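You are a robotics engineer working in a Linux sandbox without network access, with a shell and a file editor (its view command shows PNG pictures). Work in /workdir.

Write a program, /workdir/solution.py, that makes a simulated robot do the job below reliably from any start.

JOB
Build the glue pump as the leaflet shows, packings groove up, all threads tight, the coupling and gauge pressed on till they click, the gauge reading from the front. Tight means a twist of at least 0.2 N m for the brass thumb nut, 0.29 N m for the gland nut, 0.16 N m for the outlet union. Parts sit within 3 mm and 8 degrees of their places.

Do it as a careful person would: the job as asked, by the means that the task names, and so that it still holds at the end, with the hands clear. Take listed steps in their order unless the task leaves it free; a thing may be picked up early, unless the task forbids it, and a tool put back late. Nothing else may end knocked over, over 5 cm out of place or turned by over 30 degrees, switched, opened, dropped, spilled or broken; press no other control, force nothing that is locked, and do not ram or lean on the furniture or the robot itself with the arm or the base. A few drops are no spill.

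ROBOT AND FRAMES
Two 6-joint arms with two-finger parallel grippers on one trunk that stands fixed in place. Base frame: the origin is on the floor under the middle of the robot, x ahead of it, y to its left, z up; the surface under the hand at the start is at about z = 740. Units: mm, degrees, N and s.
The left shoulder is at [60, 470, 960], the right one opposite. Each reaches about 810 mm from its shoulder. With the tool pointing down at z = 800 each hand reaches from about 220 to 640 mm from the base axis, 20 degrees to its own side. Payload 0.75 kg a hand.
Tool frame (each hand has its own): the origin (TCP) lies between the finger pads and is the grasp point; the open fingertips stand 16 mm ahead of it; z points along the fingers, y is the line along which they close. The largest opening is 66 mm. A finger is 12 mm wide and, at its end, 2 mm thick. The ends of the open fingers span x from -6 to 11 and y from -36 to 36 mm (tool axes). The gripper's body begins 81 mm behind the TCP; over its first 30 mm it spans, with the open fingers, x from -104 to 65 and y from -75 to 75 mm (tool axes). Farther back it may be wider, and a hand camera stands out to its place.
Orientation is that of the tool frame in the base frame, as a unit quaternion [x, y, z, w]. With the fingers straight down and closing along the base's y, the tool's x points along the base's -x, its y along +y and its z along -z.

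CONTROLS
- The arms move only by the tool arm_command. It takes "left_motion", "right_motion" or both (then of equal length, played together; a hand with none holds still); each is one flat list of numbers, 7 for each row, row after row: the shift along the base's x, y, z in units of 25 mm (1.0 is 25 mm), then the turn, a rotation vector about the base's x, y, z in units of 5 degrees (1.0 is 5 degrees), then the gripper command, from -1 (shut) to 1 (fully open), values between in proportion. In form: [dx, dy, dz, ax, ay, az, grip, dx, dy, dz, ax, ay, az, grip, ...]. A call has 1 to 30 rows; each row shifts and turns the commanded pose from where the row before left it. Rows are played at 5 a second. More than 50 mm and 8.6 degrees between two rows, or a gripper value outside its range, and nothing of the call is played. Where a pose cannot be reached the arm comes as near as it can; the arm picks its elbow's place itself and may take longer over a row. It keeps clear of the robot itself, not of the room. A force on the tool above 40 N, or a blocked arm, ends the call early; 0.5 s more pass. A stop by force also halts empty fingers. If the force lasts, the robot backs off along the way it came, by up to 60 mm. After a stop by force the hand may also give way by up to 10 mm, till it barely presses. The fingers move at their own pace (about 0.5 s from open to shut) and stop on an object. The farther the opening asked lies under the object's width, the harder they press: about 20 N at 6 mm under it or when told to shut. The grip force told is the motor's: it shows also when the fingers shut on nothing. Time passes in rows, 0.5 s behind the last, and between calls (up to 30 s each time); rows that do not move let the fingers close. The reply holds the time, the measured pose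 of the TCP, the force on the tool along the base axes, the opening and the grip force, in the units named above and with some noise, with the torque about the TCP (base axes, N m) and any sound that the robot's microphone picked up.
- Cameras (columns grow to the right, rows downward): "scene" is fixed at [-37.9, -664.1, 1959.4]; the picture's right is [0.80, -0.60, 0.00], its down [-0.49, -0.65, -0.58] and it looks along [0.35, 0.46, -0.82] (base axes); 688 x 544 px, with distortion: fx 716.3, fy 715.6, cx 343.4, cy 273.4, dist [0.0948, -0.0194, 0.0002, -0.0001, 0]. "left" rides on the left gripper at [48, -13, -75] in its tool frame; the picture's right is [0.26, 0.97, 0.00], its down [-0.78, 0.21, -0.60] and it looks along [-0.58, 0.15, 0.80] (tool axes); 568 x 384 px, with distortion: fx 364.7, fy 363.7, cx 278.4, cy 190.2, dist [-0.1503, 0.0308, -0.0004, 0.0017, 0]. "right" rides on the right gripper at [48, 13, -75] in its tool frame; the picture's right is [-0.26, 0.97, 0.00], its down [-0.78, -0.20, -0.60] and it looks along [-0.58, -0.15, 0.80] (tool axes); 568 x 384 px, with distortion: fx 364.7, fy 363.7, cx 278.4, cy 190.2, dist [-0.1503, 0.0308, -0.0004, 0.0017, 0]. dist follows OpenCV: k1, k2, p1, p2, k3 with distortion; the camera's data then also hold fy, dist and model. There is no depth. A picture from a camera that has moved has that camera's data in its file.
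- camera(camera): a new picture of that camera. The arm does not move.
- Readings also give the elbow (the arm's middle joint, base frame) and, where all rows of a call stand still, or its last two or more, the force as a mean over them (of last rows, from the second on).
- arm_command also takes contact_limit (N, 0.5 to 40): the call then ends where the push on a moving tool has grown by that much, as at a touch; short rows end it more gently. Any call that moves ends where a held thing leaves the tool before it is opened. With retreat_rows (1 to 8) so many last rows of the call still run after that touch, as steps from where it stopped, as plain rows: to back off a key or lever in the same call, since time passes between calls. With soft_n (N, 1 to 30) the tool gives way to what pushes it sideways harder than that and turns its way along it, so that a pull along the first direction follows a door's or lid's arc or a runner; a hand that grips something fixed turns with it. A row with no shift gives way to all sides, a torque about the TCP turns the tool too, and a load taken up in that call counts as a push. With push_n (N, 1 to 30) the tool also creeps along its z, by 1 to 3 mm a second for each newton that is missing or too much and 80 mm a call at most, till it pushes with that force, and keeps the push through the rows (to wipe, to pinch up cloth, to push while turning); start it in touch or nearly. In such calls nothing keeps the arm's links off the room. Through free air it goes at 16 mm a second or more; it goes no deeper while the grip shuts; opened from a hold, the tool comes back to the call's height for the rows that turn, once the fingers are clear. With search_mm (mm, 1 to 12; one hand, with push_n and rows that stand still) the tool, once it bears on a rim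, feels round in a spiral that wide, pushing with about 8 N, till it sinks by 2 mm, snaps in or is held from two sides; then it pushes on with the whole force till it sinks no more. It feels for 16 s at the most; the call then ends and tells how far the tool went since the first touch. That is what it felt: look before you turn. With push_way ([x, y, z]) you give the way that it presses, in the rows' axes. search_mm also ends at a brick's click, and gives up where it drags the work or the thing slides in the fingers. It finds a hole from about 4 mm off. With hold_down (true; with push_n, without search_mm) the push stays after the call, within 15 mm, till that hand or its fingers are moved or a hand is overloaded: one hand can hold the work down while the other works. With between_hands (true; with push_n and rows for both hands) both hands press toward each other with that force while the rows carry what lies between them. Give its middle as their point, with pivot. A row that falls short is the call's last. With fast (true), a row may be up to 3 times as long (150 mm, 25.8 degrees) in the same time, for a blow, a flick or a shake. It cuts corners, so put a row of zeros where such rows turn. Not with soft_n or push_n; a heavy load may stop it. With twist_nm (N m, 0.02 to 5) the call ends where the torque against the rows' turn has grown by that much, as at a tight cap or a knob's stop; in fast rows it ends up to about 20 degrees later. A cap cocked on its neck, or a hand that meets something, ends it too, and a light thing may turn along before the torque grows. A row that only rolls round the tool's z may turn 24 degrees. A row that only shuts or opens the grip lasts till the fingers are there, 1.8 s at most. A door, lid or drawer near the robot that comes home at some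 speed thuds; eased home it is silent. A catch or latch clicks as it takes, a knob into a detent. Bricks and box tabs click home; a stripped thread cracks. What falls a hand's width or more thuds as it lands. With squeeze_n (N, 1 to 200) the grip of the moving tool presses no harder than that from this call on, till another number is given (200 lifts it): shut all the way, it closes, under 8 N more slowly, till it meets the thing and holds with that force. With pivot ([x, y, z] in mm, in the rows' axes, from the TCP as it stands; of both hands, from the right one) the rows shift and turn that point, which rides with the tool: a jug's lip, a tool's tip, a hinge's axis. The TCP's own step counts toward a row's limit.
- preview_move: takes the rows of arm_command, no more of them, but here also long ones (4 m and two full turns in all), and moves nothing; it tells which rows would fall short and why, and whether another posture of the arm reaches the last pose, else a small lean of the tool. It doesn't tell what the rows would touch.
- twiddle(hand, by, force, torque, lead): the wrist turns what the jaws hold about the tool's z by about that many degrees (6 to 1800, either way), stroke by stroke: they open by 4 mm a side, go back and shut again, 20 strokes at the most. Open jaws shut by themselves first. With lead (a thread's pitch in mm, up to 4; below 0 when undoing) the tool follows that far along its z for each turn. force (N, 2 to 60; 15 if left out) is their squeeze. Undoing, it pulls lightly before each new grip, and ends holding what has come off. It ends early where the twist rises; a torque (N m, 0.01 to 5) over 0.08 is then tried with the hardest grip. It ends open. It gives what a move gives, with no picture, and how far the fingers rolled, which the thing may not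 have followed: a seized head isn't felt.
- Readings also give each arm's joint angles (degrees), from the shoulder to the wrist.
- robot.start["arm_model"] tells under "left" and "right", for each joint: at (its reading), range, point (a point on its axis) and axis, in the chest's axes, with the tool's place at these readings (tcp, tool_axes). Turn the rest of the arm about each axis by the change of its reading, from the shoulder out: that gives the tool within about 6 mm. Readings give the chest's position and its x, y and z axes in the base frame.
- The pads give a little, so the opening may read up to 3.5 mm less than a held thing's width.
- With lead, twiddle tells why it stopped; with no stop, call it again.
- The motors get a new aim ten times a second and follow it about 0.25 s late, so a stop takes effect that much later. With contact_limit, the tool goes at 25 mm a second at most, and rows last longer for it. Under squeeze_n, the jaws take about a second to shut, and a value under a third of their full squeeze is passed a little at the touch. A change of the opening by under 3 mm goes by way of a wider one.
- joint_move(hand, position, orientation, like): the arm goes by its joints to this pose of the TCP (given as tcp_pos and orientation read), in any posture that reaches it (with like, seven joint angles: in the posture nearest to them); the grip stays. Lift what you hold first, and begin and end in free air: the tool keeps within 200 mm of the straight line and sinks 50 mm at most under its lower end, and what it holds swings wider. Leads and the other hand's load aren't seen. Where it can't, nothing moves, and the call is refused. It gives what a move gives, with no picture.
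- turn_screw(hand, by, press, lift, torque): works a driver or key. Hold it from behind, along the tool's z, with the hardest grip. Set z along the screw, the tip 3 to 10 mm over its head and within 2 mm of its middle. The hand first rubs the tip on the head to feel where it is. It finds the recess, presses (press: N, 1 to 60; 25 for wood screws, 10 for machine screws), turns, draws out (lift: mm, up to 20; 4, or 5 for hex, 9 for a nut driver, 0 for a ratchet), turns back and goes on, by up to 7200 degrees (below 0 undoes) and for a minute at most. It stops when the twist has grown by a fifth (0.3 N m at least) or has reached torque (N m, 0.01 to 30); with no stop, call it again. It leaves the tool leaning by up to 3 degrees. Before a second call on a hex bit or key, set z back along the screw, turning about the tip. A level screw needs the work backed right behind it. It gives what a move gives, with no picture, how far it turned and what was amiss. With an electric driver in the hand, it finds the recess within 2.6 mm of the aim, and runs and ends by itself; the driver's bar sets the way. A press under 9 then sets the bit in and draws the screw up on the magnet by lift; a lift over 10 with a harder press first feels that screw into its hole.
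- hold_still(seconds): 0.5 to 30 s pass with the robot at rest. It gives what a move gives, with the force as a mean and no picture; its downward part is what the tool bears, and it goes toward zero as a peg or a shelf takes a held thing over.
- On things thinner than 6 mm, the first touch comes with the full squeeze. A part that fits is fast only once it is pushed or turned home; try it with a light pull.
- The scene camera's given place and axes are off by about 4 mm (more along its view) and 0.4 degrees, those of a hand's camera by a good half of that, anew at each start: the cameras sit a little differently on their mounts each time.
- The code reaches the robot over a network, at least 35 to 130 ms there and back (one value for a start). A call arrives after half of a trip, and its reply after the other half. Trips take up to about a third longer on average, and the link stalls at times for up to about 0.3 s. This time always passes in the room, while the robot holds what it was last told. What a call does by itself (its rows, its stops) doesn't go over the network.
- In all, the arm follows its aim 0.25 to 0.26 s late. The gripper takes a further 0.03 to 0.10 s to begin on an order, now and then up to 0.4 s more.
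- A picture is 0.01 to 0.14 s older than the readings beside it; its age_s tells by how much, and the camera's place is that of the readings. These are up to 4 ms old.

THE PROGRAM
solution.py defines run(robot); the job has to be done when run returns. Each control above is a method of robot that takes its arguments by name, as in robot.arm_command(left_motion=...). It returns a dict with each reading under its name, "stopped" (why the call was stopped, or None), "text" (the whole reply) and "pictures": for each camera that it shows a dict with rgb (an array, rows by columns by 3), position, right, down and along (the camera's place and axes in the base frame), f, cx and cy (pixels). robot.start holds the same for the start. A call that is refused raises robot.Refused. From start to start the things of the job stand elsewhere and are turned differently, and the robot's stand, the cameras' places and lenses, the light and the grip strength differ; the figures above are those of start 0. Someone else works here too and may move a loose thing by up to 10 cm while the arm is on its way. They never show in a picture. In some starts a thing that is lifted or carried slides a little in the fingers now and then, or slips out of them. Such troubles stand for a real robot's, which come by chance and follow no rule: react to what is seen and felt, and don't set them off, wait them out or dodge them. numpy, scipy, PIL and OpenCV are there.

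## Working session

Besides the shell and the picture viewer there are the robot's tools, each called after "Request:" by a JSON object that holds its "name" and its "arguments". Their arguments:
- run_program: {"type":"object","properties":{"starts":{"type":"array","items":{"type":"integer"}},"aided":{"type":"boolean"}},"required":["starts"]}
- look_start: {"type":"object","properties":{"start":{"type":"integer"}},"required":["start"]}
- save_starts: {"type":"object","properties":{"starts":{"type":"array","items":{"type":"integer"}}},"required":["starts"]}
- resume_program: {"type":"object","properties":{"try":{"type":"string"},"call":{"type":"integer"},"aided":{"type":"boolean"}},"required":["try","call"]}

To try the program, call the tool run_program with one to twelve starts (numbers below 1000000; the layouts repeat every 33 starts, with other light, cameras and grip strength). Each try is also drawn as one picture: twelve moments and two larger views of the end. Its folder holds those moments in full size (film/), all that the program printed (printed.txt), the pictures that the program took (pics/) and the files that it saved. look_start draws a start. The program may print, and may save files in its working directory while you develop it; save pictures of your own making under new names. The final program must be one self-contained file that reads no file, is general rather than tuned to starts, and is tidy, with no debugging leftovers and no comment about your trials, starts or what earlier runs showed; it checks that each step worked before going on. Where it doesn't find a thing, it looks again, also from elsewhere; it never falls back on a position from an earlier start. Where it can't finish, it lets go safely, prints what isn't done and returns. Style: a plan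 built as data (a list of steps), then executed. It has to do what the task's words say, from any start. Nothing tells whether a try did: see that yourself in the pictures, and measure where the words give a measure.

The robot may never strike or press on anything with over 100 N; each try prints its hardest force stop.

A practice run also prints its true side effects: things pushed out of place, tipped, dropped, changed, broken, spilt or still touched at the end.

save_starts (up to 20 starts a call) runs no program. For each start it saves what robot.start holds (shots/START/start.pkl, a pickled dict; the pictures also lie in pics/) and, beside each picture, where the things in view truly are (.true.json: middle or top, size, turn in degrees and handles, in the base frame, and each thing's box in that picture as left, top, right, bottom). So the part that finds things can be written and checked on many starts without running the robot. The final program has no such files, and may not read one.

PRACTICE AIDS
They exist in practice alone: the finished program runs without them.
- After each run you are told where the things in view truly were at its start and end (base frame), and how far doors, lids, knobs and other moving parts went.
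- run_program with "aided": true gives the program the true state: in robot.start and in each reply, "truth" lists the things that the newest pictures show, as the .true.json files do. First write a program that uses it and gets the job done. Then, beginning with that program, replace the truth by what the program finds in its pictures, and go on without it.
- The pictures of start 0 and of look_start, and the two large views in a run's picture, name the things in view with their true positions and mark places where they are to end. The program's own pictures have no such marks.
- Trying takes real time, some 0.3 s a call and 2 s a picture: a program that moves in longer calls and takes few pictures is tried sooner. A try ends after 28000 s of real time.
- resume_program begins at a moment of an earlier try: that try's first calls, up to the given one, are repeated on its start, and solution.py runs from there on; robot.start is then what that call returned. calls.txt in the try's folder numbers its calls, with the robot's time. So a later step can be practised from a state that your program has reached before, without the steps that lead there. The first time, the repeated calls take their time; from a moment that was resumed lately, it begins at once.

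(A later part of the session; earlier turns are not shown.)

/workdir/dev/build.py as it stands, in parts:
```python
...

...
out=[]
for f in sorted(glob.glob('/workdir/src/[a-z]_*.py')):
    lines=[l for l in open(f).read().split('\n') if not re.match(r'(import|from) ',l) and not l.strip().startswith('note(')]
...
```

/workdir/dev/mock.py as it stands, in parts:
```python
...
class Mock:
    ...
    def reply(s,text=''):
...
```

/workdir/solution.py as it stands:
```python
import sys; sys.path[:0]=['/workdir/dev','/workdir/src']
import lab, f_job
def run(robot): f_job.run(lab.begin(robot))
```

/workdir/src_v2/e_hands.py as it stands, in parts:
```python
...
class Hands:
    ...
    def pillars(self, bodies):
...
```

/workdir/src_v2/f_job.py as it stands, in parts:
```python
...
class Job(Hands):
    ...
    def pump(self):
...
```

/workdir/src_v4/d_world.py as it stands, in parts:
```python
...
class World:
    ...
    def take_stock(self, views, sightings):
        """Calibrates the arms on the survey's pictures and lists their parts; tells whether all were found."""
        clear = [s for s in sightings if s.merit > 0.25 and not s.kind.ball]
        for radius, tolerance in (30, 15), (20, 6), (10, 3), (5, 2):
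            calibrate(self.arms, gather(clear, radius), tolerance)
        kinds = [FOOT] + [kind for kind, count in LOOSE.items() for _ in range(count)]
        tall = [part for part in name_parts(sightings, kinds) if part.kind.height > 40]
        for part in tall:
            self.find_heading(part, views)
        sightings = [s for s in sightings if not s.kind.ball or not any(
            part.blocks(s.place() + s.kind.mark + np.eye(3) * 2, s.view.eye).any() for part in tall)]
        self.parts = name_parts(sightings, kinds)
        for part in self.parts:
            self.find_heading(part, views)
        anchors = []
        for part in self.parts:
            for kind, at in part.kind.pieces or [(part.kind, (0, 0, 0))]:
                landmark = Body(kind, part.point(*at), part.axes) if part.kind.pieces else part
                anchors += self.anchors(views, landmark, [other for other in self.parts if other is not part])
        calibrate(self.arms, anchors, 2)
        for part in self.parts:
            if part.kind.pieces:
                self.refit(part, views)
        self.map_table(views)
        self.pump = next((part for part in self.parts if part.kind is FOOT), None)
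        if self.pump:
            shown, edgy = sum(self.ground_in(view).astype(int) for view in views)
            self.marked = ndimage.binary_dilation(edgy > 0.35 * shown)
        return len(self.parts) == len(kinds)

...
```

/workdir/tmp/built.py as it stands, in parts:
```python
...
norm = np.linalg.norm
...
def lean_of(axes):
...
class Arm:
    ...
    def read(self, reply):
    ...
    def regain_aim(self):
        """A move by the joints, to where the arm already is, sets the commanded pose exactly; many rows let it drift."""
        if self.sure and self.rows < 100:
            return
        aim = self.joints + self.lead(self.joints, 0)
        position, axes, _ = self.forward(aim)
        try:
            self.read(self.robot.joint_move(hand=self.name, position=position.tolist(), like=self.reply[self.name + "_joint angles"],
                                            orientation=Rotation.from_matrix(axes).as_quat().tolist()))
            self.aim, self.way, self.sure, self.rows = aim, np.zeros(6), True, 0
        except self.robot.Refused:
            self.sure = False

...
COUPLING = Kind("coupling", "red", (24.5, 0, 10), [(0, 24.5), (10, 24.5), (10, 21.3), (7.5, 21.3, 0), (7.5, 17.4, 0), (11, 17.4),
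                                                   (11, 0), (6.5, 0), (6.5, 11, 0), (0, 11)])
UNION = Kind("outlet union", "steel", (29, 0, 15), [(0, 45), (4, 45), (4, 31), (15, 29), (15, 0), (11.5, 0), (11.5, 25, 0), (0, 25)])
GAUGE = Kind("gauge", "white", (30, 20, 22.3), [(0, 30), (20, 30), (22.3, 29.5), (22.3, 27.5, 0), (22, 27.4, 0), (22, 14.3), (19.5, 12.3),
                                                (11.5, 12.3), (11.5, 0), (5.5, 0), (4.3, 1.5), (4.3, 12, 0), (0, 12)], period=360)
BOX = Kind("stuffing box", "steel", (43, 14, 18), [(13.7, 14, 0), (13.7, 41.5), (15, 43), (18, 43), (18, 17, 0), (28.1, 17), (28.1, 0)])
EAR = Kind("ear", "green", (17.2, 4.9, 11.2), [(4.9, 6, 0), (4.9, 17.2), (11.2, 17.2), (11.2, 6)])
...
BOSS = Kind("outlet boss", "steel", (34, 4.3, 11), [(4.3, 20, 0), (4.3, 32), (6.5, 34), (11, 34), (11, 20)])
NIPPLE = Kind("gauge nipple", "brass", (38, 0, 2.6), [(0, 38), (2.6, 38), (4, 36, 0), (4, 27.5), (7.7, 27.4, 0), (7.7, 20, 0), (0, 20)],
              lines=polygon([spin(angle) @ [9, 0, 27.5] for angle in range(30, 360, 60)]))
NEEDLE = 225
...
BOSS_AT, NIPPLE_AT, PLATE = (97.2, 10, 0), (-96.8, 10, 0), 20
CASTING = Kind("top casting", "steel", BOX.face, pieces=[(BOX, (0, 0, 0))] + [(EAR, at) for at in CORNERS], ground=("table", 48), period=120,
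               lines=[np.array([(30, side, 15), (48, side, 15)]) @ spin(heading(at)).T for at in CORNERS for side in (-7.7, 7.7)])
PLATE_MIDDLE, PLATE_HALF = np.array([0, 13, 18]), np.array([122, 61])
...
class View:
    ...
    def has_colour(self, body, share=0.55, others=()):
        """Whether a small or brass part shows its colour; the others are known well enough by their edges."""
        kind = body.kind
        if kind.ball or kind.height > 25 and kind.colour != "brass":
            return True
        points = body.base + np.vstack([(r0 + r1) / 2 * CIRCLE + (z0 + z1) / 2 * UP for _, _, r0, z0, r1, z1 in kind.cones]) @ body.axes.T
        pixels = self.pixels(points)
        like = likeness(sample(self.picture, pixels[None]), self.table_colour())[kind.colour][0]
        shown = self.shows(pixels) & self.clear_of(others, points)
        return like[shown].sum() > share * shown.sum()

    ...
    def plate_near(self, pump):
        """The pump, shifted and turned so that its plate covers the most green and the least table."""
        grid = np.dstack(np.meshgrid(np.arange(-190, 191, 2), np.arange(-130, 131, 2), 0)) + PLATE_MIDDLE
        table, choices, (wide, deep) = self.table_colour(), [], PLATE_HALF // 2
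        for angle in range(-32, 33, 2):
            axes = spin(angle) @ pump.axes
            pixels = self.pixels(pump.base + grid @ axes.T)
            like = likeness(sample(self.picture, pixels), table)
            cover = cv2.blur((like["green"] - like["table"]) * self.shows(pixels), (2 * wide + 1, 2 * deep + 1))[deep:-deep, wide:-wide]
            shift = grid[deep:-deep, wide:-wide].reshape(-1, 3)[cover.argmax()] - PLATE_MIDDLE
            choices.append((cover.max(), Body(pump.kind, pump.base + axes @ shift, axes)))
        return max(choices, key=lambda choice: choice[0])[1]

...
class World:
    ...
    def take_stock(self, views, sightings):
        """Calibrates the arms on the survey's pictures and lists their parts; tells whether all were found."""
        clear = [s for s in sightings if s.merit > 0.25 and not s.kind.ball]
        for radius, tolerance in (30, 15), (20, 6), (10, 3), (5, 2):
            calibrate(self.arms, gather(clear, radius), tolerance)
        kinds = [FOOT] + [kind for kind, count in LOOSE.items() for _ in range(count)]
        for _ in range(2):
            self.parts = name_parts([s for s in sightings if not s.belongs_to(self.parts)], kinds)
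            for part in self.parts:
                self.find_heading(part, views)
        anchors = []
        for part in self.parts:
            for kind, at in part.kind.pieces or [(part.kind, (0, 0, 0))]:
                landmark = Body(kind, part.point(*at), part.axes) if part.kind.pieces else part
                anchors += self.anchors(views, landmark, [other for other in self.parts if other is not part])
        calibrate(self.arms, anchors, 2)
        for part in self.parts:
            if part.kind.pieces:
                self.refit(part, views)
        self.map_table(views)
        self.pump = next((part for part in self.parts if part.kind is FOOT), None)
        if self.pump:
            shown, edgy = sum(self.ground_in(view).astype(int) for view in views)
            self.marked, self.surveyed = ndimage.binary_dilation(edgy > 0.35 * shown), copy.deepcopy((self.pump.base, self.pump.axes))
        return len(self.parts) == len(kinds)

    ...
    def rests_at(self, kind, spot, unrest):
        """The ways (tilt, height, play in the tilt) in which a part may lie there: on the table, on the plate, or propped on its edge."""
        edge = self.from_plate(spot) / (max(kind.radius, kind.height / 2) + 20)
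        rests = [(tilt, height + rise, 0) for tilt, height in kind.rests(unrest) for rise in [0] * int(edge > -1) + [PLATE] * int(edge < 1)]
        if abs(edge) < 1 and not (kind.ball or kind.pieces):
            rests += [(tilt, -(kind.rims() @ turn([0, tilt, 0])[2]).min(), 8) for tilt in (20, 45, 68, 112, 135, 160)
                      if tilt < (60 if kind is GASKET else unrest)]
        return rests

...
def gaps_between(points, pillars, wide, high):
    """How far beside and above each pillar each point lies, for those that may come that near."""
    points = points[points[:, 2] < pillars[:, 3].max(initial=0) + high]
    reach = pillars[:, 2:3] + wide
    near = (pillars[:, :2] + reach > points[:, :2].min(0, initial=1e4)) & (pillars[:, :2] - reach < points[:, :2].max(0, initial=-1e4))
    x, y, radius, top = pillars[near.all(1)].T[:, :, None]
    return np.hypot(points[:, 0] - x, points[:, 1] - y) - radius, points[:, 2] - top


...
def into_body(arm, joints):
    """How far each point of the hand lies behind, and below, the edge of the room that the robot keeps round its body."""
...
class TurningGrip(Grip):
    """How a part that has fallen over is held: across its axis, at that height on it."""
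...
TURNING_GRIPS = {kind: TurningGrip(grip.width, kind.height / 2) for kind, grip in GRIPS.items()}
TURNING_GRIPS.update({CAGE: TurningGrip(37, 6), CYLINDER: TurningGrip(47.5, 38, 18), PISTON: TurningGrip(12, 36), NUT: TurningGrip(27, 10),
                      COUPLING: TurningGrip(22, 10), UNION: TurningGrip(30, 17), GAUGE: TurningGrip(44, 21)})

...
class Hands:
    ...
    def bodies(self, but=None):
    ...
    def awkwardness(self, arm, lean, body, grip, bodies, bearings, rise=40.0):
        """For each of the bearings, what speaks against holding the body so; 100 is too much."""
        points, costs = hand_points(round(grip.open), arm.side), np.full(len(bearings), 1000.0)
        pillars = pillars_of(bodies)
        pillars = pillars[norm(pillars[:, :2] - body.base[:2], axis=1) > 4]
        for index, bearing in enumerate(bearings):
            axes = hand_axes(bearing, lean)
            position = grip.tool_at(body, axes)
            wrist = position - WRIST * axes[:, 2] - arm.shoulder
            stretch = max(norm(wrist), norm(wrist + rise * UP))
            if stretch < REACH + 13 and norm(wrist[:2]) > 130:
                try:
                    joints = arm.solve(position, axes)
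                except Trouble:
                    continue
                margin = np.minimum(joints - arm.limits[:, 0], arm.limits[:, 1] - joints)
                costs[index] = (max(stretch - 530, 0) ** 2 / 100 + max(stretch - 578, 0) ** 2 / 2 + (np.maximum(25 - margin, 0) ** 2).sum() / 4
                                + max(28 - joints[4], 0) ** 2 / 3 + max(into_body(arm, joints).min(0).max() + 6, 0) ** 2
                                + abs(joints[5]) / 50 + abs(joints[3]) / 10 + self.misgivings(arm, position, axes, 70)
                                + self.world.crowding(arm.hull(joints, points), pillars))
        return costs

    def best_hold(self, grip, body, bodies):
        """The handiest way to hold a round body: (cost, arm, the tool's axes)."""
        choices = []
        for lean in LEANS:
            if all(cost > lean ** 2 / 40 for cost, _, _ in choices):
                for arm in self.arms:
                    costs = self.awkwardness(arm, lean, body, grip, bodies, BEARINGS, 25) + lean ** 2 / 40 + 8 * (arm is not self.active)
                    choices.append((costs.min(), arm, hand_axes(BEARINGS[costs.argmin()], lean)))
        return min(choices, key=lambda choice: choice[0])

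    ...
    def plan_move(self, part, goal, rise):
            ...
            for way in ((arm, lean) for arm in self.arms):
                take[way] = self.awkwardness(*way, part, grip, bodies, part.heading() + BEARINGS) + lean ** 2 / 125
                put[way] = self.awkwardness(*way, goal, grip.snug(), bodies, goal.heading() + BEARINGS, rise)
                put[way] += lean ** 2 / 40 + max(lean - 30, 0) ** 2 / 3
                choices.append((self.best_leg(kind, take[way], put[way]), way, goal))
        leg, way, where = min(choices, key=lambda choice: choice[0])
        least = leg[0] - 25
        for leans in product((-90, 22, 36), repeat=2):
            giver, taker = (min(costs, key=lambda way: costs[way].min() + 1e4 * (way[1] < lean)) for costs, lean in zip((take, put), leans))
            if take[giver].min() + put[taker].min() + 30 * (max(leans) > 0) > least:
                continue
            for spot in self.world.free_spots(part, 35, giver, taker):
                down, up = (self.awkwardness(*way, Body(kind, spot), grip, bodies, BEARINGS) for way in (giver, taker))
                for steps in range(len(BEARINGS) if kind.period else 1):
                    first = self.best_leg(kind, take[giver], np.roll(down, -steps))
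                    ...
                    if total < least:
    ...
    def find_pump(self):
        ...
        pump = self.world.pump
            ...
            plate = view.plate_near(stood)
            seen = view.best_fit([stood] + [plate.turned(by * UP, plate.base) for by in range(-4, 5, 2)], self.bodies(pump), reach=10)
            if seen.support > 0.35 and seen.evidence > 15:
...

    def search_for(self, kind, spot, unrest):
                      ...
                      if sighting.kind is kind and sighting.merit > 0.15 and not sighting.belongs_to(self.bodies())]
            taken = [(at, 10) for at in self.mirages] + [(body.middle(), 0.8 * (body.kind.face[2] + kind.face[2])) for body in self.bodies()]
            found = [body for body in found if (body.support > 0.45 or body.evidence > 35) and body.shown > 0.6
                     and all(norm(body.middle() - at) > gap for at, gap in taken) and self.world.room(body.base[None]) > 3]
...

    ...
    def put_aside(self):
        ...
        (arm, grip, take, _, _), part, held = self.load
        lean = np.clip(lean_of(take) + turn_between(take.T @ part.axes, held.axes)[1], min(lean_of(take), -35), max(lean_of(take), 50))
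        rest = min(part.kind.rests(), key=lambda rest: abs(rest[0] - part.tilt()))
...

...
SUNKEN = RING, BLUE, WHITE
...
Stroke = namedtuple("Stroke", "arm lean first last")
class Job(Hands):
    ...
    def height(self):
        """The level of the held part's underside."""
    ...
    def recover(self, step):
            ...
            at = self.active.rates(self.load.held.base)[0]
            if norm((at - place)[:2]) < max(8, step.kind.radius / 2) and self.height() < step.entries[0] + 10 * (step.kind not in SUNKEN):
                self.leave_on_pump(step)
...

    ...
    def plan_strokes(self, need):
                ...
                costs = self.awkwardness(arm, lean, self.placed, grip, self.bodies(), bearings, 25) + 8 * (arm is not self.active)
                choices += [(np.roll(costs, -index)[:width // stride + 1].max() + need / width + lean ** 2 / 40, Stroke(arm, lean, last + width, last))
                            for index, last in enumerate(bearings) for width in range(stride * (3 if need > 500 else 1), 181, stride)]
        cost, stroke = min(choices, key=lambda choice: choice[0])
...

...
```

```bash
cd /workdir; cp tmp/built.py tmp/built0.py; cat > tmp/e4.py <<'E'
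import glob,re,ast
BREAKS=[  # (unique start of the tail that moves to a new line, indent)
 ('like=self.reply[self.name + "_joint angles"],',44),
 ('[(0, 45), (4, 45)',13),
 ('[(13.7, 14, 0), (13.7, 41.5)',11),
 ('for _, _, r0, z0, r1, z1 in kind.cones])',40),
 ('(2 * wide + 1, 2 * deep + 1))[deep',29),
 ('for rise in [0] * int(edge > -1)',17),
 ('NUT: TurningGrip(27, 10),',22),
 ('for costs, lean in zip((take, put), leans))',28),
 ('self.bodies(pump), reach=10)',33),
 ('min(lean_of(take), -35), max(',23),
 ('for width in range(stride * (3 if need',28),
 ('Stroke(arm, lean, last + width, last))',29),
]
files=sorted(glob.glob('src/[a-z]_*.py')); S={f:open(f).read() for f in files}
def rep(a,b):
    n=sum(s.count(a) for s in S.values()); assert n==1,(a,n)
    for f in S: S[f]=S[f].replace(a,b)
for tail,ind in BREAKS: rep(' '+tail,'\n'+' '*ind+tail)
rep('''NUT: TurningGrip(27, 10),
                      COUPLING: TurningGrip(22, 10), UNION: TurningGrip(30, 17), GAUGE: TurningGrip(44, 21)})''','''NUT: TurningGrip(27, 10), COUPLING: TurningGrip(22, 10), UNION: TurningGrip(30, 17),
                      GAUGE: TurningGrip(44, 21)})''')
rep(''' [(0, 30), (20, 30), (22.3, 29.5), (22.3, 27.5, 0), (22, 27.4, 0), (22, 14.3), (19.5, 12.3),
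                                                (11.5, 12.3),''','''
             [(0, 30), (20, 30), (22.3, 29.5), (22.3, 27.5, 0), (22, 27.4, 0), (22, 14.3), (19.5, 12.3),
              (11.5, 12.3),''')
rep(''' [(0, 38), (2.6, 38),''','''
              [(0, 38), (2.6, 38),''')
rep(''' ground=("table", 48), period=120,''','''
               ground=("table", 48), period=120,''')
rep('''self.marked, self.surveyed = ndimage.binary_dilation(edgy > 0.35 * shown), copy.deepcopy((self.pump.base, self.pump.axes))''',
    '''self.marked = ndimage.binary_dilation(edgy > 0.35 * shown)
            self.surveyed = self.pump.base.copy(), self.pump.axes.copy()''')
rep('''"""The ways (tilt, height, play in the tilt) in which a part may lie there: on the table, on the plate, or propped on its edge."""''',
    '''"""The ways (tilt, height, play in the tilt) in which a part may lie there: on the table, on the plate or on its edge."""''')
rep('''    near = (pillars[:, :2] + reach > points[:, :2].min(0, initial=1e4)) & (pillars[:, :2] - reach < points[:, :2].max(0, initial=-1e4))''',
    '''    least, most = points[:, :2].min(0, initial=1e4), points[:, :2].max(0, initial=-1e4)
    near = (pillars[:, :2] + reach > least) & (pillars[:, :2] - reach < most)''')
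rep(''' + (np.maximum(25 - margin, 0) ** 2).sum() / 4
                                + max(28 - joints[4], 0) ** 2 / 3 + max(into_body(arm, joints).min(0).max() + 6, 0) ** 2
''','''
                                + (np.maximum(25 - margin, 0) ** 2).sum() / 4 + max(28 - joints[4], 0) ** 2 / 3
                                + max(into_body(arm, joints).min(0).max() + 6, 0) ** 2
''')
rep('''BEARINGS, 25) + lean ** 2 / 40 + 8 * (arm is not self.active)''','''BEARINGS, 25)
                    costs += lean ** 2 / 40 + 8 * (arm is not self.active)''')
rep('''taken = [(at, 10) for at in self.mirages] + [(body''','''taken = [(at, 10) for at in self.mirages]
            taken += [(body''')
rep('''            if norm((at - place)[:2]) < max(8, step.kind.radius / 2) and self.height() < step.entries[0] + 10 * (step.kind not in SUNKEN):''',
    '''            over = norm((at - place)[:2]) < max(8, step.kind.radius / 2)
            if over and self.height() < step.entries[0] + 10 * (step.kind not in SUNKEN):''')
for f in S: open(f,'w').write(S[f])
E
python3 tmp/e4.py && python3 dev/build.py && python3 dev/lint.py tmp/built.py; awk 'length>132' tmp/built.py; diff <(python3 -c "import ast;print(ast.unparse(ast.parse(open('tmp/built0.py').read())))") <(python3 -c "import ast;print(ast.unparse(ast.parse(open('tmp/built.py').read())))") | cut -c1-200; grep -n "#" tmp/built.py | cut -c1-170; head -20 tmp/built.py
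```

```text
2213 lines
unused globals ['run', '_']
unused def run
unused attrs []
long []
959c959,960
<             self.marked, self.surveyed = (ndimage.binary_dilation(edgy > 0.35 * shown), copy.deepcopy((self.pump.base, self.pump.axes)))
---
>             self.marked = ndimage.binary_dilation(edgy > 0.35 * shown)
>             self.surveyed = (self.pump.base.copy(), self.pump.axes.copy())
1041c1042
<         """The ways (tilt, height, play in the tilt) in which a part may lie there: on the table, on the plate, or propped on its edge."""
---
>         """The ways (tilt, height, play in the tilt) in which a part may lie there: on the table, on the plate or on its edge."""
1117c1118,1119
<     near = (pillars[:, :2] + reach > points[:, :2].min(0, initial=10000.0)) & (pillars[:, :2] - reach < points[:, :2].max(0, initial=-10000.0))
---
>     least, most = (points[:, :2].min(0, initial=10000.0), points[:, :2].max(0, initial=-10000.0))
>     near = (pillars[:, :2] + reach > least) & (pillars[:, :2] - reach < most)
1304c1306,1307
<                     costs = self.awkwardness(arm, lean, body, grip, bodies, BEARINGS, 25) + lean ** 2 / 40 + 8 * (arm is not self.active)
---
>                     costs = self.awkwardness(arm, lean, body, grip, bodies, BEARINGS, 25)
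>                     costs += lean ** 2 / 40 + 8 * (arm is not self.active)
1440c1443,1444
<             taken = [(at, 10) for at in self.mirages] + [(body.middle(), 0.8 * (body.kind.face[2] + kind.face[2])) for body in self.bodies()]
---
>             taken = [(at, 10) for at in self.mirages]
>             taken += [(body.middle(), 0.8 * (body.kind.face[2] + kind.face[2])) for body in self.bodies()]
1672c1676,1677
<             if norm((at - place)[:2]) < max(8, step.kind.radius / 2) and self.height() < step.entries[0] + 10 * (step.kind not in SUNKEN):
---
>             over = norm((at - place)[:2]) < max(8, step.kind.radius / 2)
>             if over and self.height() < step.entries[0] + 10 * (step.kind not in SUNKEN):
89:# ------------------------------------------------------------------ the arms
100:        self.errors = np.zeros(15)  # joint offsets, camera shift, camera turn, shoulder shift
407:# ------------------------------------------------------------------ the parts
507:            # A polished ball shows its rim and, more clearly, the mirrored horizon.
526:        self.unrest = 0  # the largest tilt that a knock or a fall may have given it
623:# ------------------------------------------------------------------ the pictures
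906:# ------------------------------------------------------------------ the table
910:# Boxes that hold the right hand behind its fingers: their spans along the tool's axes, and a spacing for points on them.
1232:# ------------------------------------------------------------------ looking, picking and placing
1290:# take, put: the tool's axes at both ends. where: the part as it is to be put.
1292:# part: as it stood when it was taken. held: the same in the tool's frame.
1340:    # ---------------------------------------------------------- getting about
1398:    # ---------------------------------------------------------- choosing a hold
1505:    # ---------------------------------------------------------- looking closely
1602:        if kind.ball:  # its shadow has an edge too, so the fit starts from all round
1619:    # ---------------------------------------------------------- taking and leaving
1744:            return seen  # it mirrors the fingers, and shows no clear edge between them
1758:# ------------------------------------------------------------------ the job
1760:# at: the part's place in the foot's frame. entries: the heights of its underside at which it starts onto something.
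1761:# release: the height at which the fingers leave it. thread: its turns, and the twist that counts as tight.
1786:# The bearings of the hand at the start and the end of a stroke round a part.
1793:    # placed: the present step's part, once it is on the pump. lost_at: where it got away. turned: how far it is screwed on.
1836:                self.leave_on_pump(step)  # it may have fallen right into its place, so that is looked at next
1870:    # ---------------------------------------------------------- putting a part on
1980:    # ---------------------------------------------------------- checking it
2009:                least = 1 if step.kind is GASKET else 0.6  # the cylinder's collar has the gasket's outline
2034:    # ---------------------------------------------------------- making it fast
2047:            if (top - rim) @ out < 19.5:  # that side stands over the bore, and is first shoved out from within
"""Builds the glue pump: surveys the table with the hand cameras, then works through PLAN, checking each step."""
import copy
import re
from collections import namedtuple
from functools import lru_cache
from itertools import islice, product

import cv2
import numpy as np
from scipy import fft, ndimage, special
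from scipy.optimize import linear_sum_assignment
from scipy.spatial import ConvexHull
from scipy.spatial.transform import Rotation

TABLE = 740.0
UP = np.array([0.0, 0.0, 1.0])
DOWN = np.diag([-1.0, 1.0, -1.0])
CIRCLE = np.array([(np.cos(angle), np.sin(angle), 0) for angle in np.arange(12) * np.pi / 6])
JOINTS = [0, 1, 3, 4, 5, 6]
WRIST = 200.0
```

```bash
cd /workdir; ls; ls src dev; wc -l tmp/built.py; cat dev/mock.py | head -80
```

```text
dev
follow.txt
pics
runs
shots
solution.py
src
src_v1
src_v2
src_v3
src_v4
src_v5
src_v6
src_v7
src_v8
start0
tmp
dev:
__pycache__
build.py
data.py
ed.py
ex.py
geo.py
kin.py
lab.py
lint.py
m0.py
mock.py
n.sh
ov.py
pic.py
pics.py
rec.py
s.sh
sheet.py
stub.py
v0.py
v1.py
x.py

src:
__pycache__
a_arm.py
b_shapes.py
c_sight.py
d_world.py
e_hands.py
f_job.py
2213 tmp/built.py
"""offline dry run of the planner: no contacts, no vision"""
import sys,pickle,json,glob,time,os,builtins; sys.path[:0]=['/workdir/dev','/workdir/src']
import lab; from f_job import *
import f_job,c_sight,e_hands,a_arm
KIND={n:lab.KINDS[k] for n,k in lab.NAMES.items()}
def things(s):
    T={}
    for f in glob.glob(f'/workdir/shots/{s}/pics/*.true.json'):
        d=json.load(open(f))
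        for t in (d if isinstance(d,list) else d['things']): T[t['name'],round(t['centre'][0]/4),round(t['centre'][1]/4)]=t
    return list(T.values())
class Mock:
    class Refused(Exception): pass
    def __init__(s,n):
        s.start=pickle.load(open(f'/workdir/shots/{n}/start.pkl','rb')); s.start.setdefault('text',''); s.k={h:Arm(s,h,[]) for h in('left','right')}
        s.q={h:a.joints.copy() for h,a in s.k.items()}; s.c={h:a.forward(a.joints)[:2] for h,a in s.k.items()}; s.a=dict(s.q); s.op={h:66. for h in s.k}; s.t=0; s.n=0; s.job=None; s.worst={}
    def reply(s,text=''):
        r=dict(stopped=None,text=text,clock=round(s.t))
        for h,a in s.k.items():
            p,R,_=a.forward(s.q[h]); r.update({h+'_tcp_pos':p,h+'_orientation':Rotation.from_matrix(R).as_quat(),h+'_joint angles':np.insert(s.q[h],2,0).tolist(),h+'_opening':s.op[h],h+'_contact_force':np.zeros(3),h+'_wrist_torque':np.zeros(3),h+'_finger_force':0})
        return r
    def move(s,h):
        a=s.k[h]; s.a[h]=a.inverse(*s.c[h],s.a[h]); sh=a.shares(s.q[h]); c=s.a[h]-sh[0]*a.SAG; s.q[h]=np.clip(s.q[h],c-sh[1]*a.FRICTION,c+sh[1]*a.FRICTION)
        s.bad('limit',-np.minimum(s.a[h]-a.limits[:,0],a.limits[:,1]-s.a[h]).min()); s.bad('body',into_body(a,s.q[h]).min(0).max()-3)
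        if s.job and s.job.world.parts:
            p,R,_=a.forward(s.q[h]); P=p+hand_points(s.op[h],a.side)@R.T; W=s.job.world; x,y,r,top=pillars_of(s.job.bodies()).T[:,:,None]
            far=(np.hypot(x-p[0],y-p[1])>35)[:,0]
            s.bad('hit',-np.maximum(np.hypot(P[:,0]-x,P[:,1]-y)-r,P[:,2]-top)[far].min()+2)
            s.bad('wall',P[:,1].max()-W.wall+5); s.bad('leaflet',-(W.distances(W.from_leaflet,P)+np.minimum((P[:,2]-TABLE)/5,40))[P[:,2]<1010].min(initial=99)); s.bad('table',TABLE-P[:,2].min())
    def bad(s,k,v):
        if v>0: s.worst[k]=max(s.worst.get(k,0),round(v))
    def arm_command(s,left_motion=None,right_motion=None,fast=False,**kw):
        h='left' if left_motion else 'right'; rows=np.reshape(left_motion or right_motion,(-1,7)); s.n+=1; m=3 if fast else 1
        assert len(rows)<=30
        if (norm(rows[:,:3],axis=1)*25>50*m).any() or (norm(rows[:,3:6],axis=1)*5>8.6*m).any(): print('LONG',np.round(norm(rows[:,:3],axis=1)*25),np.round(norm(rows[:,3:6],axis=1)*5,1),[f.name for f in __import__('traceback').extract_stack()][-7:],np.round(s.q[h]),np.round(s.job.active.aim)); raise s.Refused('row too long')
        for r in rows:
            p,R=s.c[h]; s.c[h]=(p+r[:3]*25,turn(r[3:6]*5)@R); s.op[h]=(r[6]+1)*33 or s.width; s.move(h); s.t+=.2
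        s.t+=.6; r=s.reply()
        if 'twist_nm' in kw and s.job.turned>360*s.step.thread[0]-100: r['stopped']='the torque grew'
        return r
    def joint_move(s,hand,position,orientation,like):
        s.c[hand]=np.array(position),Rotation.from_quat(orientation).as_matrix(); s.move(hand); s.t+=1; return s.reply()
    def hold_still(s,seconds): return s.reply()
    def camera(s,camera):
        a=s.k[camera]; p,R,_=a.forward(s.q[camera]); C=R@a.mount[1]; s.pics+=1
        return dict(pictures={camera:dict(s.start['pictures'][camera],position=p+R@a.mount[0],right=C[:,0],down=C[:,1],along=C[:,2])})
    pics=0; width=20; tamped=False
def fit(self,guess,others=(),*a,near=None,**kw):
    b=Body(guess.kind,guess.base,guess.axes); kw.update(dict(zip(['reach','doubt'],a))); b.evidence=50; b.support=.1 if guess.kind in SUNKEN and kw.get('doubt',[0])[0]==.7 else .7 if guess.kind is GASKET and guess.tilt()>15 and not ROB[0].tamped else .6-(1e-3*min(abs(wrap(guess.heading()-p.heading())) for p in ([q for q in ROB[0].job.world.parts if q.kind is CASTING] or [ROB[0].job.in_world(ROB[0].job.load.held,self.at,self.hand)])) if guess.kind is CASTING else 0); b.shown=self.edges(b,others,8,near)[3] if kw.get('doubt',[0])[0]!=.7 or guess.base[2]<TABLE+ROB[0].step.at[2]+1 else .6; return b
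ROB=[None]; PUSH=Arm.push
View.fit=fit; View.has_colour=lambda *a:True; f_job.ATTEMPTS=2; View.plate_near=lambda s,p:p; World.find_heading=staticmethod(lambda *a:None)
View.needle=lambda self,g:np.arange(360)==int(NEEDLE+heading(g.axes[:,0]))%360
Arm.twist=lambda s:1.; Grip.holds=lambda s,o:True; Arm.is_empty=lambda s:False
def survey(job):
    M=job.robot; W=job.world; T=things(M.layout); rng=np.random.default_rng(M.layout)
    for a in job.arms: a.regain_aim(); a.go(a.swing(*job.listed_pose(a,*PARK))); job.look(a)
    for t in T:
        k=KIND.get(t['name'])
        if k:
            ax=spin(t['yaw']); b=np.r_[t['centre'][:2],TABLE]-(ax@[0,13,0] if k is FOOT else 0)
            if sum(p.kind is k for p in W.parts)<LOOSE.get(k,1) and all(norm(p.base-b)>10 for p in W.parts): W.parts.append(Body(k,b,ax))
    for k,c in LOOSE.items():
        while sum(p.kind is k for p in W.parts)<c:
            b=np.r_[rng.uniform(230,540),rng.uniform(-400,550),TABLE]
            if all(norm(p.base-b)>p.kind.radius+k.radius+35 for p in W.parts): W.parts.append(Body(k,b,spin(rng.uniform(0,360))))
    W.pump=next(p for p in W.parts if p.kind is FOOT)
    W.marked=W.bare; W.surveyed=W.pump.base.copy(),W.pump.axes
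    W.wall=max(max(p.base[1] for p in W.parts)+70,600); F=W.pump.base; leaf=(W.GRID[...,0]>max(F[0]+170,575))&(abs(W.GRID[...,1]-F[1])<150)
    for p in W.parts: leaf&=norm(W.GRID-p.base,axis=2)>70
    W.from_leaflet=(ndimage.distance_transform_edt(~leaf)-ndimage.distance_transform_edt(leaf))*5; W.from_clutter=W.from_leaflet*0+99
Job.survey=survey
def dry(n,verbose):
    M=ROB[0]=Mock(n); M.layout=n; job=M.job=Job(M); out=[]; st={'turned':0}
    def note(tag,view=None,*b,**kw):
        if tag=='plan': out.append(f"{kw['arm'][0]}{kw['lean']}:{kw['cost']:.0f}{'R' if kw['relay'] is not None else ''}")
        if tag=='strokes': out.append(f"S{kw['arm'][0]}{kw['lean']}/{kw['first']-kw['last']}:{kw['cost']:.0f}"); st['turned']=0
        if tag=='tamp': M.tamped=True
        if tag=='stroke': st['turned']=kw['turned']
        if tag in('draw','dragged','tamp'): out.append(tag+' '+' '.join(f'{k}={lab.fmt(v)}' for k,v in kw.items()))
        if tag=='TROUBLE': out.append('!'+str(kw['why']))
```

```bash
cd /workdir; python3 dev/build.py solution.py; python3 dev/lint.py solution.py; wc solution.py; diff solution.py tmp/built.py && echo same; diff -r src src_v8 | head -300
```

```text
2213 lines
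unused globals ['run', '_']
unused def run
unused attrs []
long []
  2213  14763 120507 solution.py
same
Binary files src/__pycache__/c_sight.cpython-313.pyc and src_v8/__pycache__/c_sight.cpython-313.pyc differ
Binary files src/__pycache__/e_hands.cpython-313.pyc and src_v8/__pycache__/e_hands.cpython-313.pyc differ
Binary files src/__pycache__/f_job.cpython-313.pyc and src_v8/__pycache__/f_job.cpython-313.pyc differ
diff -r src/a_arm.py src_v8/a_arm.py
31,34d30
< class Missing(Trouble):
<     """A part is nowhere on the table."""
< 
< 
211,212c207
<             self.read(self.robot.joint_move(hand=self.name, position=position.tolist(),
<                                             like=self.reply[self.name + "_joint angles"],
---
>             self.read(self.robot.joint_move(hand=self.name, position=position.tolist(), like=self.reply[self.name + "_joint angles"],
diff -r src/b_shapes.py src_v8/b_shapes.py
189,195c189,192
< UNION = Kind("outlet union", "steel", (29, 0, 15),
<              [(0, 45), (4, 45), (4, 31), (15, 29), (15, 0), (11.5, 0), (11.5, 25, 0), (0, 25)])
< GAUGE = Kind("gauge", "white", (30, 20, 22.3),
<              [(0, 30), (20, 30), (22.3, 29.5), (22.3, 27.5, 0), (22, 27.4, 0), (22, 14.3), (19.5, 12.3),
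<               (11.5, 12.3), (11.5, 0), (5.5, 0), (4.3, 1.5), (4.3, 12, 0), (0, 12)], period=360)
< BOX = Kind("stuffing box", "steel", (43, 14, 18),
<            [(13.7, 14, 0), (13.7, 41.5), (15, 43), (18, 43), (18, 17, 0), (28.1, 17), (28.1, 0)])
---
> UNION = Kind("outlet union", "steel", (29, 0, 15), [(0, 45), (4, 45), (4, 31), (15, 29), (15, 0), (11.5, 0), (11.5, 25, 0), (0, 25)])
> GAUGE = Kind("gauge", "white", (30, 20, 22.3), [(0, 30), (20, 30), (22.3, 29.5), (22.3, 27.5, 0), (22, 27.4, 0), (22, 14.3), (19.5, 12.3),
>                                                 (11.5, 12.3), (11.5, 0), (5.5, 0), (4.3, 1.5), (4.3, 12, 0), (0, 12)], period=360)
> BOX = Kind("stuffing box", "steel", (43, 14, 18), [(13.7, 14, 0), (13.7, 41.5), (15, 43), (18, 43), (18, 17, 0), (28.1, 17), (28.1, 0)])
200,201c197
< NIPPLE = Kind("gauge nipple", "brass", (38, 0, 2.6),
<               [(0, 38), (2.6, 38), (4, 36, 0), (4, 27.5), (7.7, 27.4, 0), (7.7, 20, 0), (0, 20)],
---
> NIPPLE = Kind("gauge nipple", "brass", (38, 0, 2.6), [(0, 38), (2.6, 38), (4, 36, 0), (4, 27.5), (7.7, 27.4, 0), (7.7, 20, 0), (0, 20)],
206,207c202
< CASTING = Kind("top casting", "steel", BOX.face, pieces=[(BOX, (0, 0, 0))] + [(EAR, at) for at in CORNERS],
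<                ground=("table", 48), period=120,
---
> CASTING = Kind("top casting", "steel", BOX.face, pieces=[(BOX, (0, 0, 0))] + [(EAR, at) for at in CORNERS], ground=("table", 48), period=120,
diff -r src/c_sight.py src_v8/c_sight.py
196,197c196
<         points = body.base + np.vstack([(r0 + r1) / 2 * CIRCLE + (z0 + z1) / 2 * UP
<                                         for _, _, r0, z0, r1, z1 in kind.cones]) @ body.axes.T
---
>         points = body.base + np.vstack([(r0 + r1) / 2 * CIRCLE + (z0 + z1) / 2 * UP for _, _, r0, z0, r1, z1 in kind.cones]) @ body.axes.T
228,229c227
<             cover = cv2.blur((like["green"] - like["table"]) * self.shows(pixels),
<                              (2 * wide + 1, 2 * deep + 1))[deep:-deep, wide:-wide]
---
>             cover = cv2.blur((like["green"] - like["table"]) * self.shows(pixels), (2 * wide + 1, 2 * deep + 1))[deep:-deep, wide:-wide]
diff -r src/d_world.py src_v8/d_world.py
7d6
< HOLDER = 8.0
55a55
>             sighting.miss = miss
62a63
>     return normal
147,148c148
<             self.marked = ndimage.binary_dilation(edgy > 0.35 * shown)
<             self.surveyed = self.pump.base.copy(), self.pump.axes.copy()
---
>             self.marked, self.surveyed = ndimage.binary_dilation(edgy > 0.35 * shown), copy.deepcopy((self.pump.base, self.pump.axes))
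215,220d214
<     def at_holder(self, view, spot):
<         """Whether the black ball holder shows round that spot."""
<         pixels = view.pixels(np.r_[spot[:2], TABLE + HOLDER] + np.array([13 * CIRCLE, 16 * CIRCLE]))
<         black = likeness(sample(view.picture, pixels), view.table_colour())["black"]
<         return black.mean() > 0.35 and self.distances(self.from_clutter, spot[None])[0] < 25
< 
230c224
<         """The ways (tilt, height, play in the tilt) in which a part may lie there: on the table, on the plate or on its edge."""
---
>         """The ways (tilt, height, play in the tilt) in which a part may lie there: on the table, on the plate, or propped on its edge."""
232,233c226
<         rests = [(tilt, height + rise, 0) for tilt, height in kind.rests(unrest)
<                  for rise in [0] * int(edge > -1) + [PLATE] * int(edge < 1)]
---
>         rests = [(tilt, height + rise, 0) for tilt, height in kind.rests(unrest) for rise in [0] * int(edge > -1) + [PLATE] * int(edge < 1)]
311,312c304
<     least, most = points[:, :2].min(0, initial=1e4), points[:, :2].max(0, initial=-1e4)
<     near = (pillars[:, :2] + reach > least) & (pillars[:, :2] - reach < most)
---
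>     near = (pillars[:, :2] + reach > points[:, :2].min(0, initial=1e4)) & (pillars[:, :2] - reach < points[:, :2].max(0, initial=-1e4))
diff -r src/e_hands.py src_v8/e_hands.py
60,62c60,61
< TURNING_GRIPS.update({CAGE: TurningGrip(37, 6), CYLINDER: TurningGrip(47.5, 38, 18), PISTON: TurningGrip(12, 36),
<                       NUT: TurningGrip(27, 10), COUPLING: TurningGrip(22, 10), UNION: TurningGrip(30, 17),
<                       GAUGE: TurningGrip(44, 21)})
---
> TURNING_GRIPS.update({CAGE: TurningGrip(37, 6), CYLINDER: TurningGrip(47.5, 38, 18), PISTON: TurningGrip(12, 36), NUT: TurningGrip(27, 10),
>                       COUPLING: TurningGrip(22, 10), UNION: TurningGrip(30, 17), GAUGE: TurningGrip(44, 21)})
196,198c195,196
<                 costs[index] = (max(stretch - 530, 0) ** 2 / 100 + max(stretch - 578, 0) ** 2 / 2
<                                 + (np.maximum(25 - margin, 0) ** 2).sum() / 4 + max(28 - joints[4], 0) ** 2 / 3
<                                 + max(into_body(arm, joints).min(0).max() + 6, 0) ** 2
---
>                 costs[index] = (max(stretch - 530, 0) ** 2 / 100 + max(stretch - 578, 0) ** 2 / 2 + (np.maximum(25 - margin, 0) ** 2).sum() / 4
>                                 + max(28 - joints[4], 0) ** 2 / 3 + max(into_body(arm, joints).min(0).max() + 6, 0) ** 2
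209,210c207
<                     costs = self.awkwardness(arm, lean, body, grip, bodies, BEARINGS, 25)
<                     costs += lean ** 2 / 40 + 8 * (arm is not self.active)
---
>                     costs = self.awkwardness(arm, lean, body, grip, bodies, BEARINGS, 25) + lean ** 2 / 40 + 8 * (arm is not self.active)
236,237c233
<             giver, taker = (min(costs, key=lambda way: costs[way].min() + 1e4 * (way[1] < lean))
<                             for costs, lean in zip((take, put), leans))
---
>             giver, taker = (min(costs, key=lambda way: costs[way].min() + 1e4 * (way[1] < lean)) for costs, lean in zip((take, put), leans))
345,346c341
<             seen = view.best_fit([stood] + [plate.turned(by * UP, plate.base) for by in range(-4, 5, 2)],
<                                  self.bodies(pump), reach=10)
---
>             seen = view.best_fit([stood] + [plate.turned(by * UP, plate.base) for by in range(-4, 5, 2)], self.bodies(pump), reach=10)
364,365c359
<             taken = [(at, 10) for at in self.mirages]
<             taken += [(body.middle(), 0.8 * (body.kind.face[2] + kind.face[2])) for body in self.bodies()]
---
>             taken = [(at, 10) for at in self.mirages] + [(body.middle(), 0.8 * (body.kind.face[2] + kind.face[2])) for body in self.bodies()]
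376c370
<         raise (Trouble if doubtful else Missing)(f"the {kind.name} was not found")
---
>         raise (Trouble if doubtful else Impasse)(f"the {kind.name} was not found")
382,386c376,377
<             base = part.base.copy()
<             if base[2] < TABLE + HOLDER + 2:
<                 base[2] = TABLE + HOLDER * (self.world.at_holder(view, base) and self.failures % 3 < 2)
<             shifts = 0 * UP, *4 * CIRCLE[::2], *8 * CIRCLE
<             seen = view.best_fit([Body(kind, base + shift) for shift in shifts], self.bodies(part), reach=2)
---
>             shifts = [shift + height * UP for shift in (0 * UP, *4 * CIRCLE[::2], *8 * CIRCLE) for height in {0, 8 * bool(part.unrest)}]
>             seen = view.best_fit([Body(kind, part.base + shift) for shift in shifts], self.bodies(part), reach=2)
479,480c470
<         lean = np.clip(lean_of(take) + turn_between(take.T @ part.axes, held.axes)[1],
<                        min(lean_of(take), -35), max(lean_of(take), 50))
---
>         lean = np.clip(lean_of(take) + turn_between(take.T @ part.axes, held.axes)[1], min(lean_of(take), -35), max(lean_of(take), 50))
diff -r src/f_job.py src_v8/f_job.py
67c67
<         pump, searched, self.mirages, self.setbacks = self.world.pump, False, [], []
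---
>         pump, self.mirages, self.setbacks = self.world.pump, [], []
78,83d77
<             except Missing as trouble:
<                 self.note_setback(step.kind, trouble)
<                 if searched or not self.failures:
<                     raise Impasse(trouble) from None
<                 searched, self.lost_at = True, None
<                 self.leave_on_pump(step)  # it may have fallen right into its place, so that is looked at next
102,103c96
<             over = norm((at - place)[:2]) < max(8, step.kind.radius / 2)
<             if over and self.height() < step.entries[0] + 10 * (step.kind not in SUNKEN):
---
>             if norm((at - place)[:2]) < 8 and self.height() < step.entries[0] + 10 * (step.kind not in SUNKEN):
327,330c320,321
<                 choices += [(np.roll(costs, -index)[:width // stride + 1].max() + need / width + lean ** 2 / 40,
<                              Stroke(arm, lean, last + width, last))
<                             for index, last in enumerate(bearings)
<                             for width in range(stride * (3 if need > 500 else 1), 181, stride)]
---
>                 choices += [(np.roll(costs, -index)[:width // stride + 1].max() + need / width + lean ** 2 / 40, Stroke(arm, lean, last + width, last))
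>                             for index, last in enumerate(bearings) for width in range(stride * (3 if need > 500 else 1), 181, stride)]
475,476c466
<     finally:
<         job.withdraw()
---
>     job.withdraw()
```

```bash
cd /workdir; sed -n 80,140p dev/mock.py; nproc; (cd tmp/m; for n in 3 7 20; do OMP_NUM_THREADS=1 timeout 400 python3 /workdir/dev/mock.py $n > /workdir/tmp/mock_$n.txt 2>&1 & done) 
```

```text
        if tag=='TROUBLE': out.append('!'+str(kw['why']))
        if tag in('aim','pick') and b[0].shown<(.15 if tag=='aim' else .6): out.append(f'{tag}{b[0].shown:.2f}')
    builtins.note=note; Arm.push=lambda s,*a:s.heard.append('snap') if job.placed else PUSH(s,*a)
    job.survey(); t0=time.time(); line=[]; M.worst={}; M.step=PLAN[0]; M.width=13; line.append(' '.join(out)+str(M.worst))
    for step in PLAN:
        M.worst={}; M.step=step; out.clear(); M.tamped=False; M.width=GRIPS[step.kind].width
        try: job.carry_out(step)
        except Impasse as t: out.append('FAIL '+str(t)); job.load=job.placed=None; job.world.pump.kind=pump_of([*job.world.pump.kind.pieces,(step.kind,step.at)])
        line.append(step.kind.name.split()[-1][:4]+' '+' '.join(out)+(str(M.worst).replace("'",'').replace(' ','') if M.worst else ''))
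    print(n,f't={M.t:.0f} calls={M.n} pics={M.pics} cpu={time.time()-t0:.0f} |',' | '.join(line),flush=True)
if __name__=='__main__':
    builtins.print_=print; f_job.print=lambda *a:None
    for n in sys.argv[1:]: dry(int(n),1)
2
```

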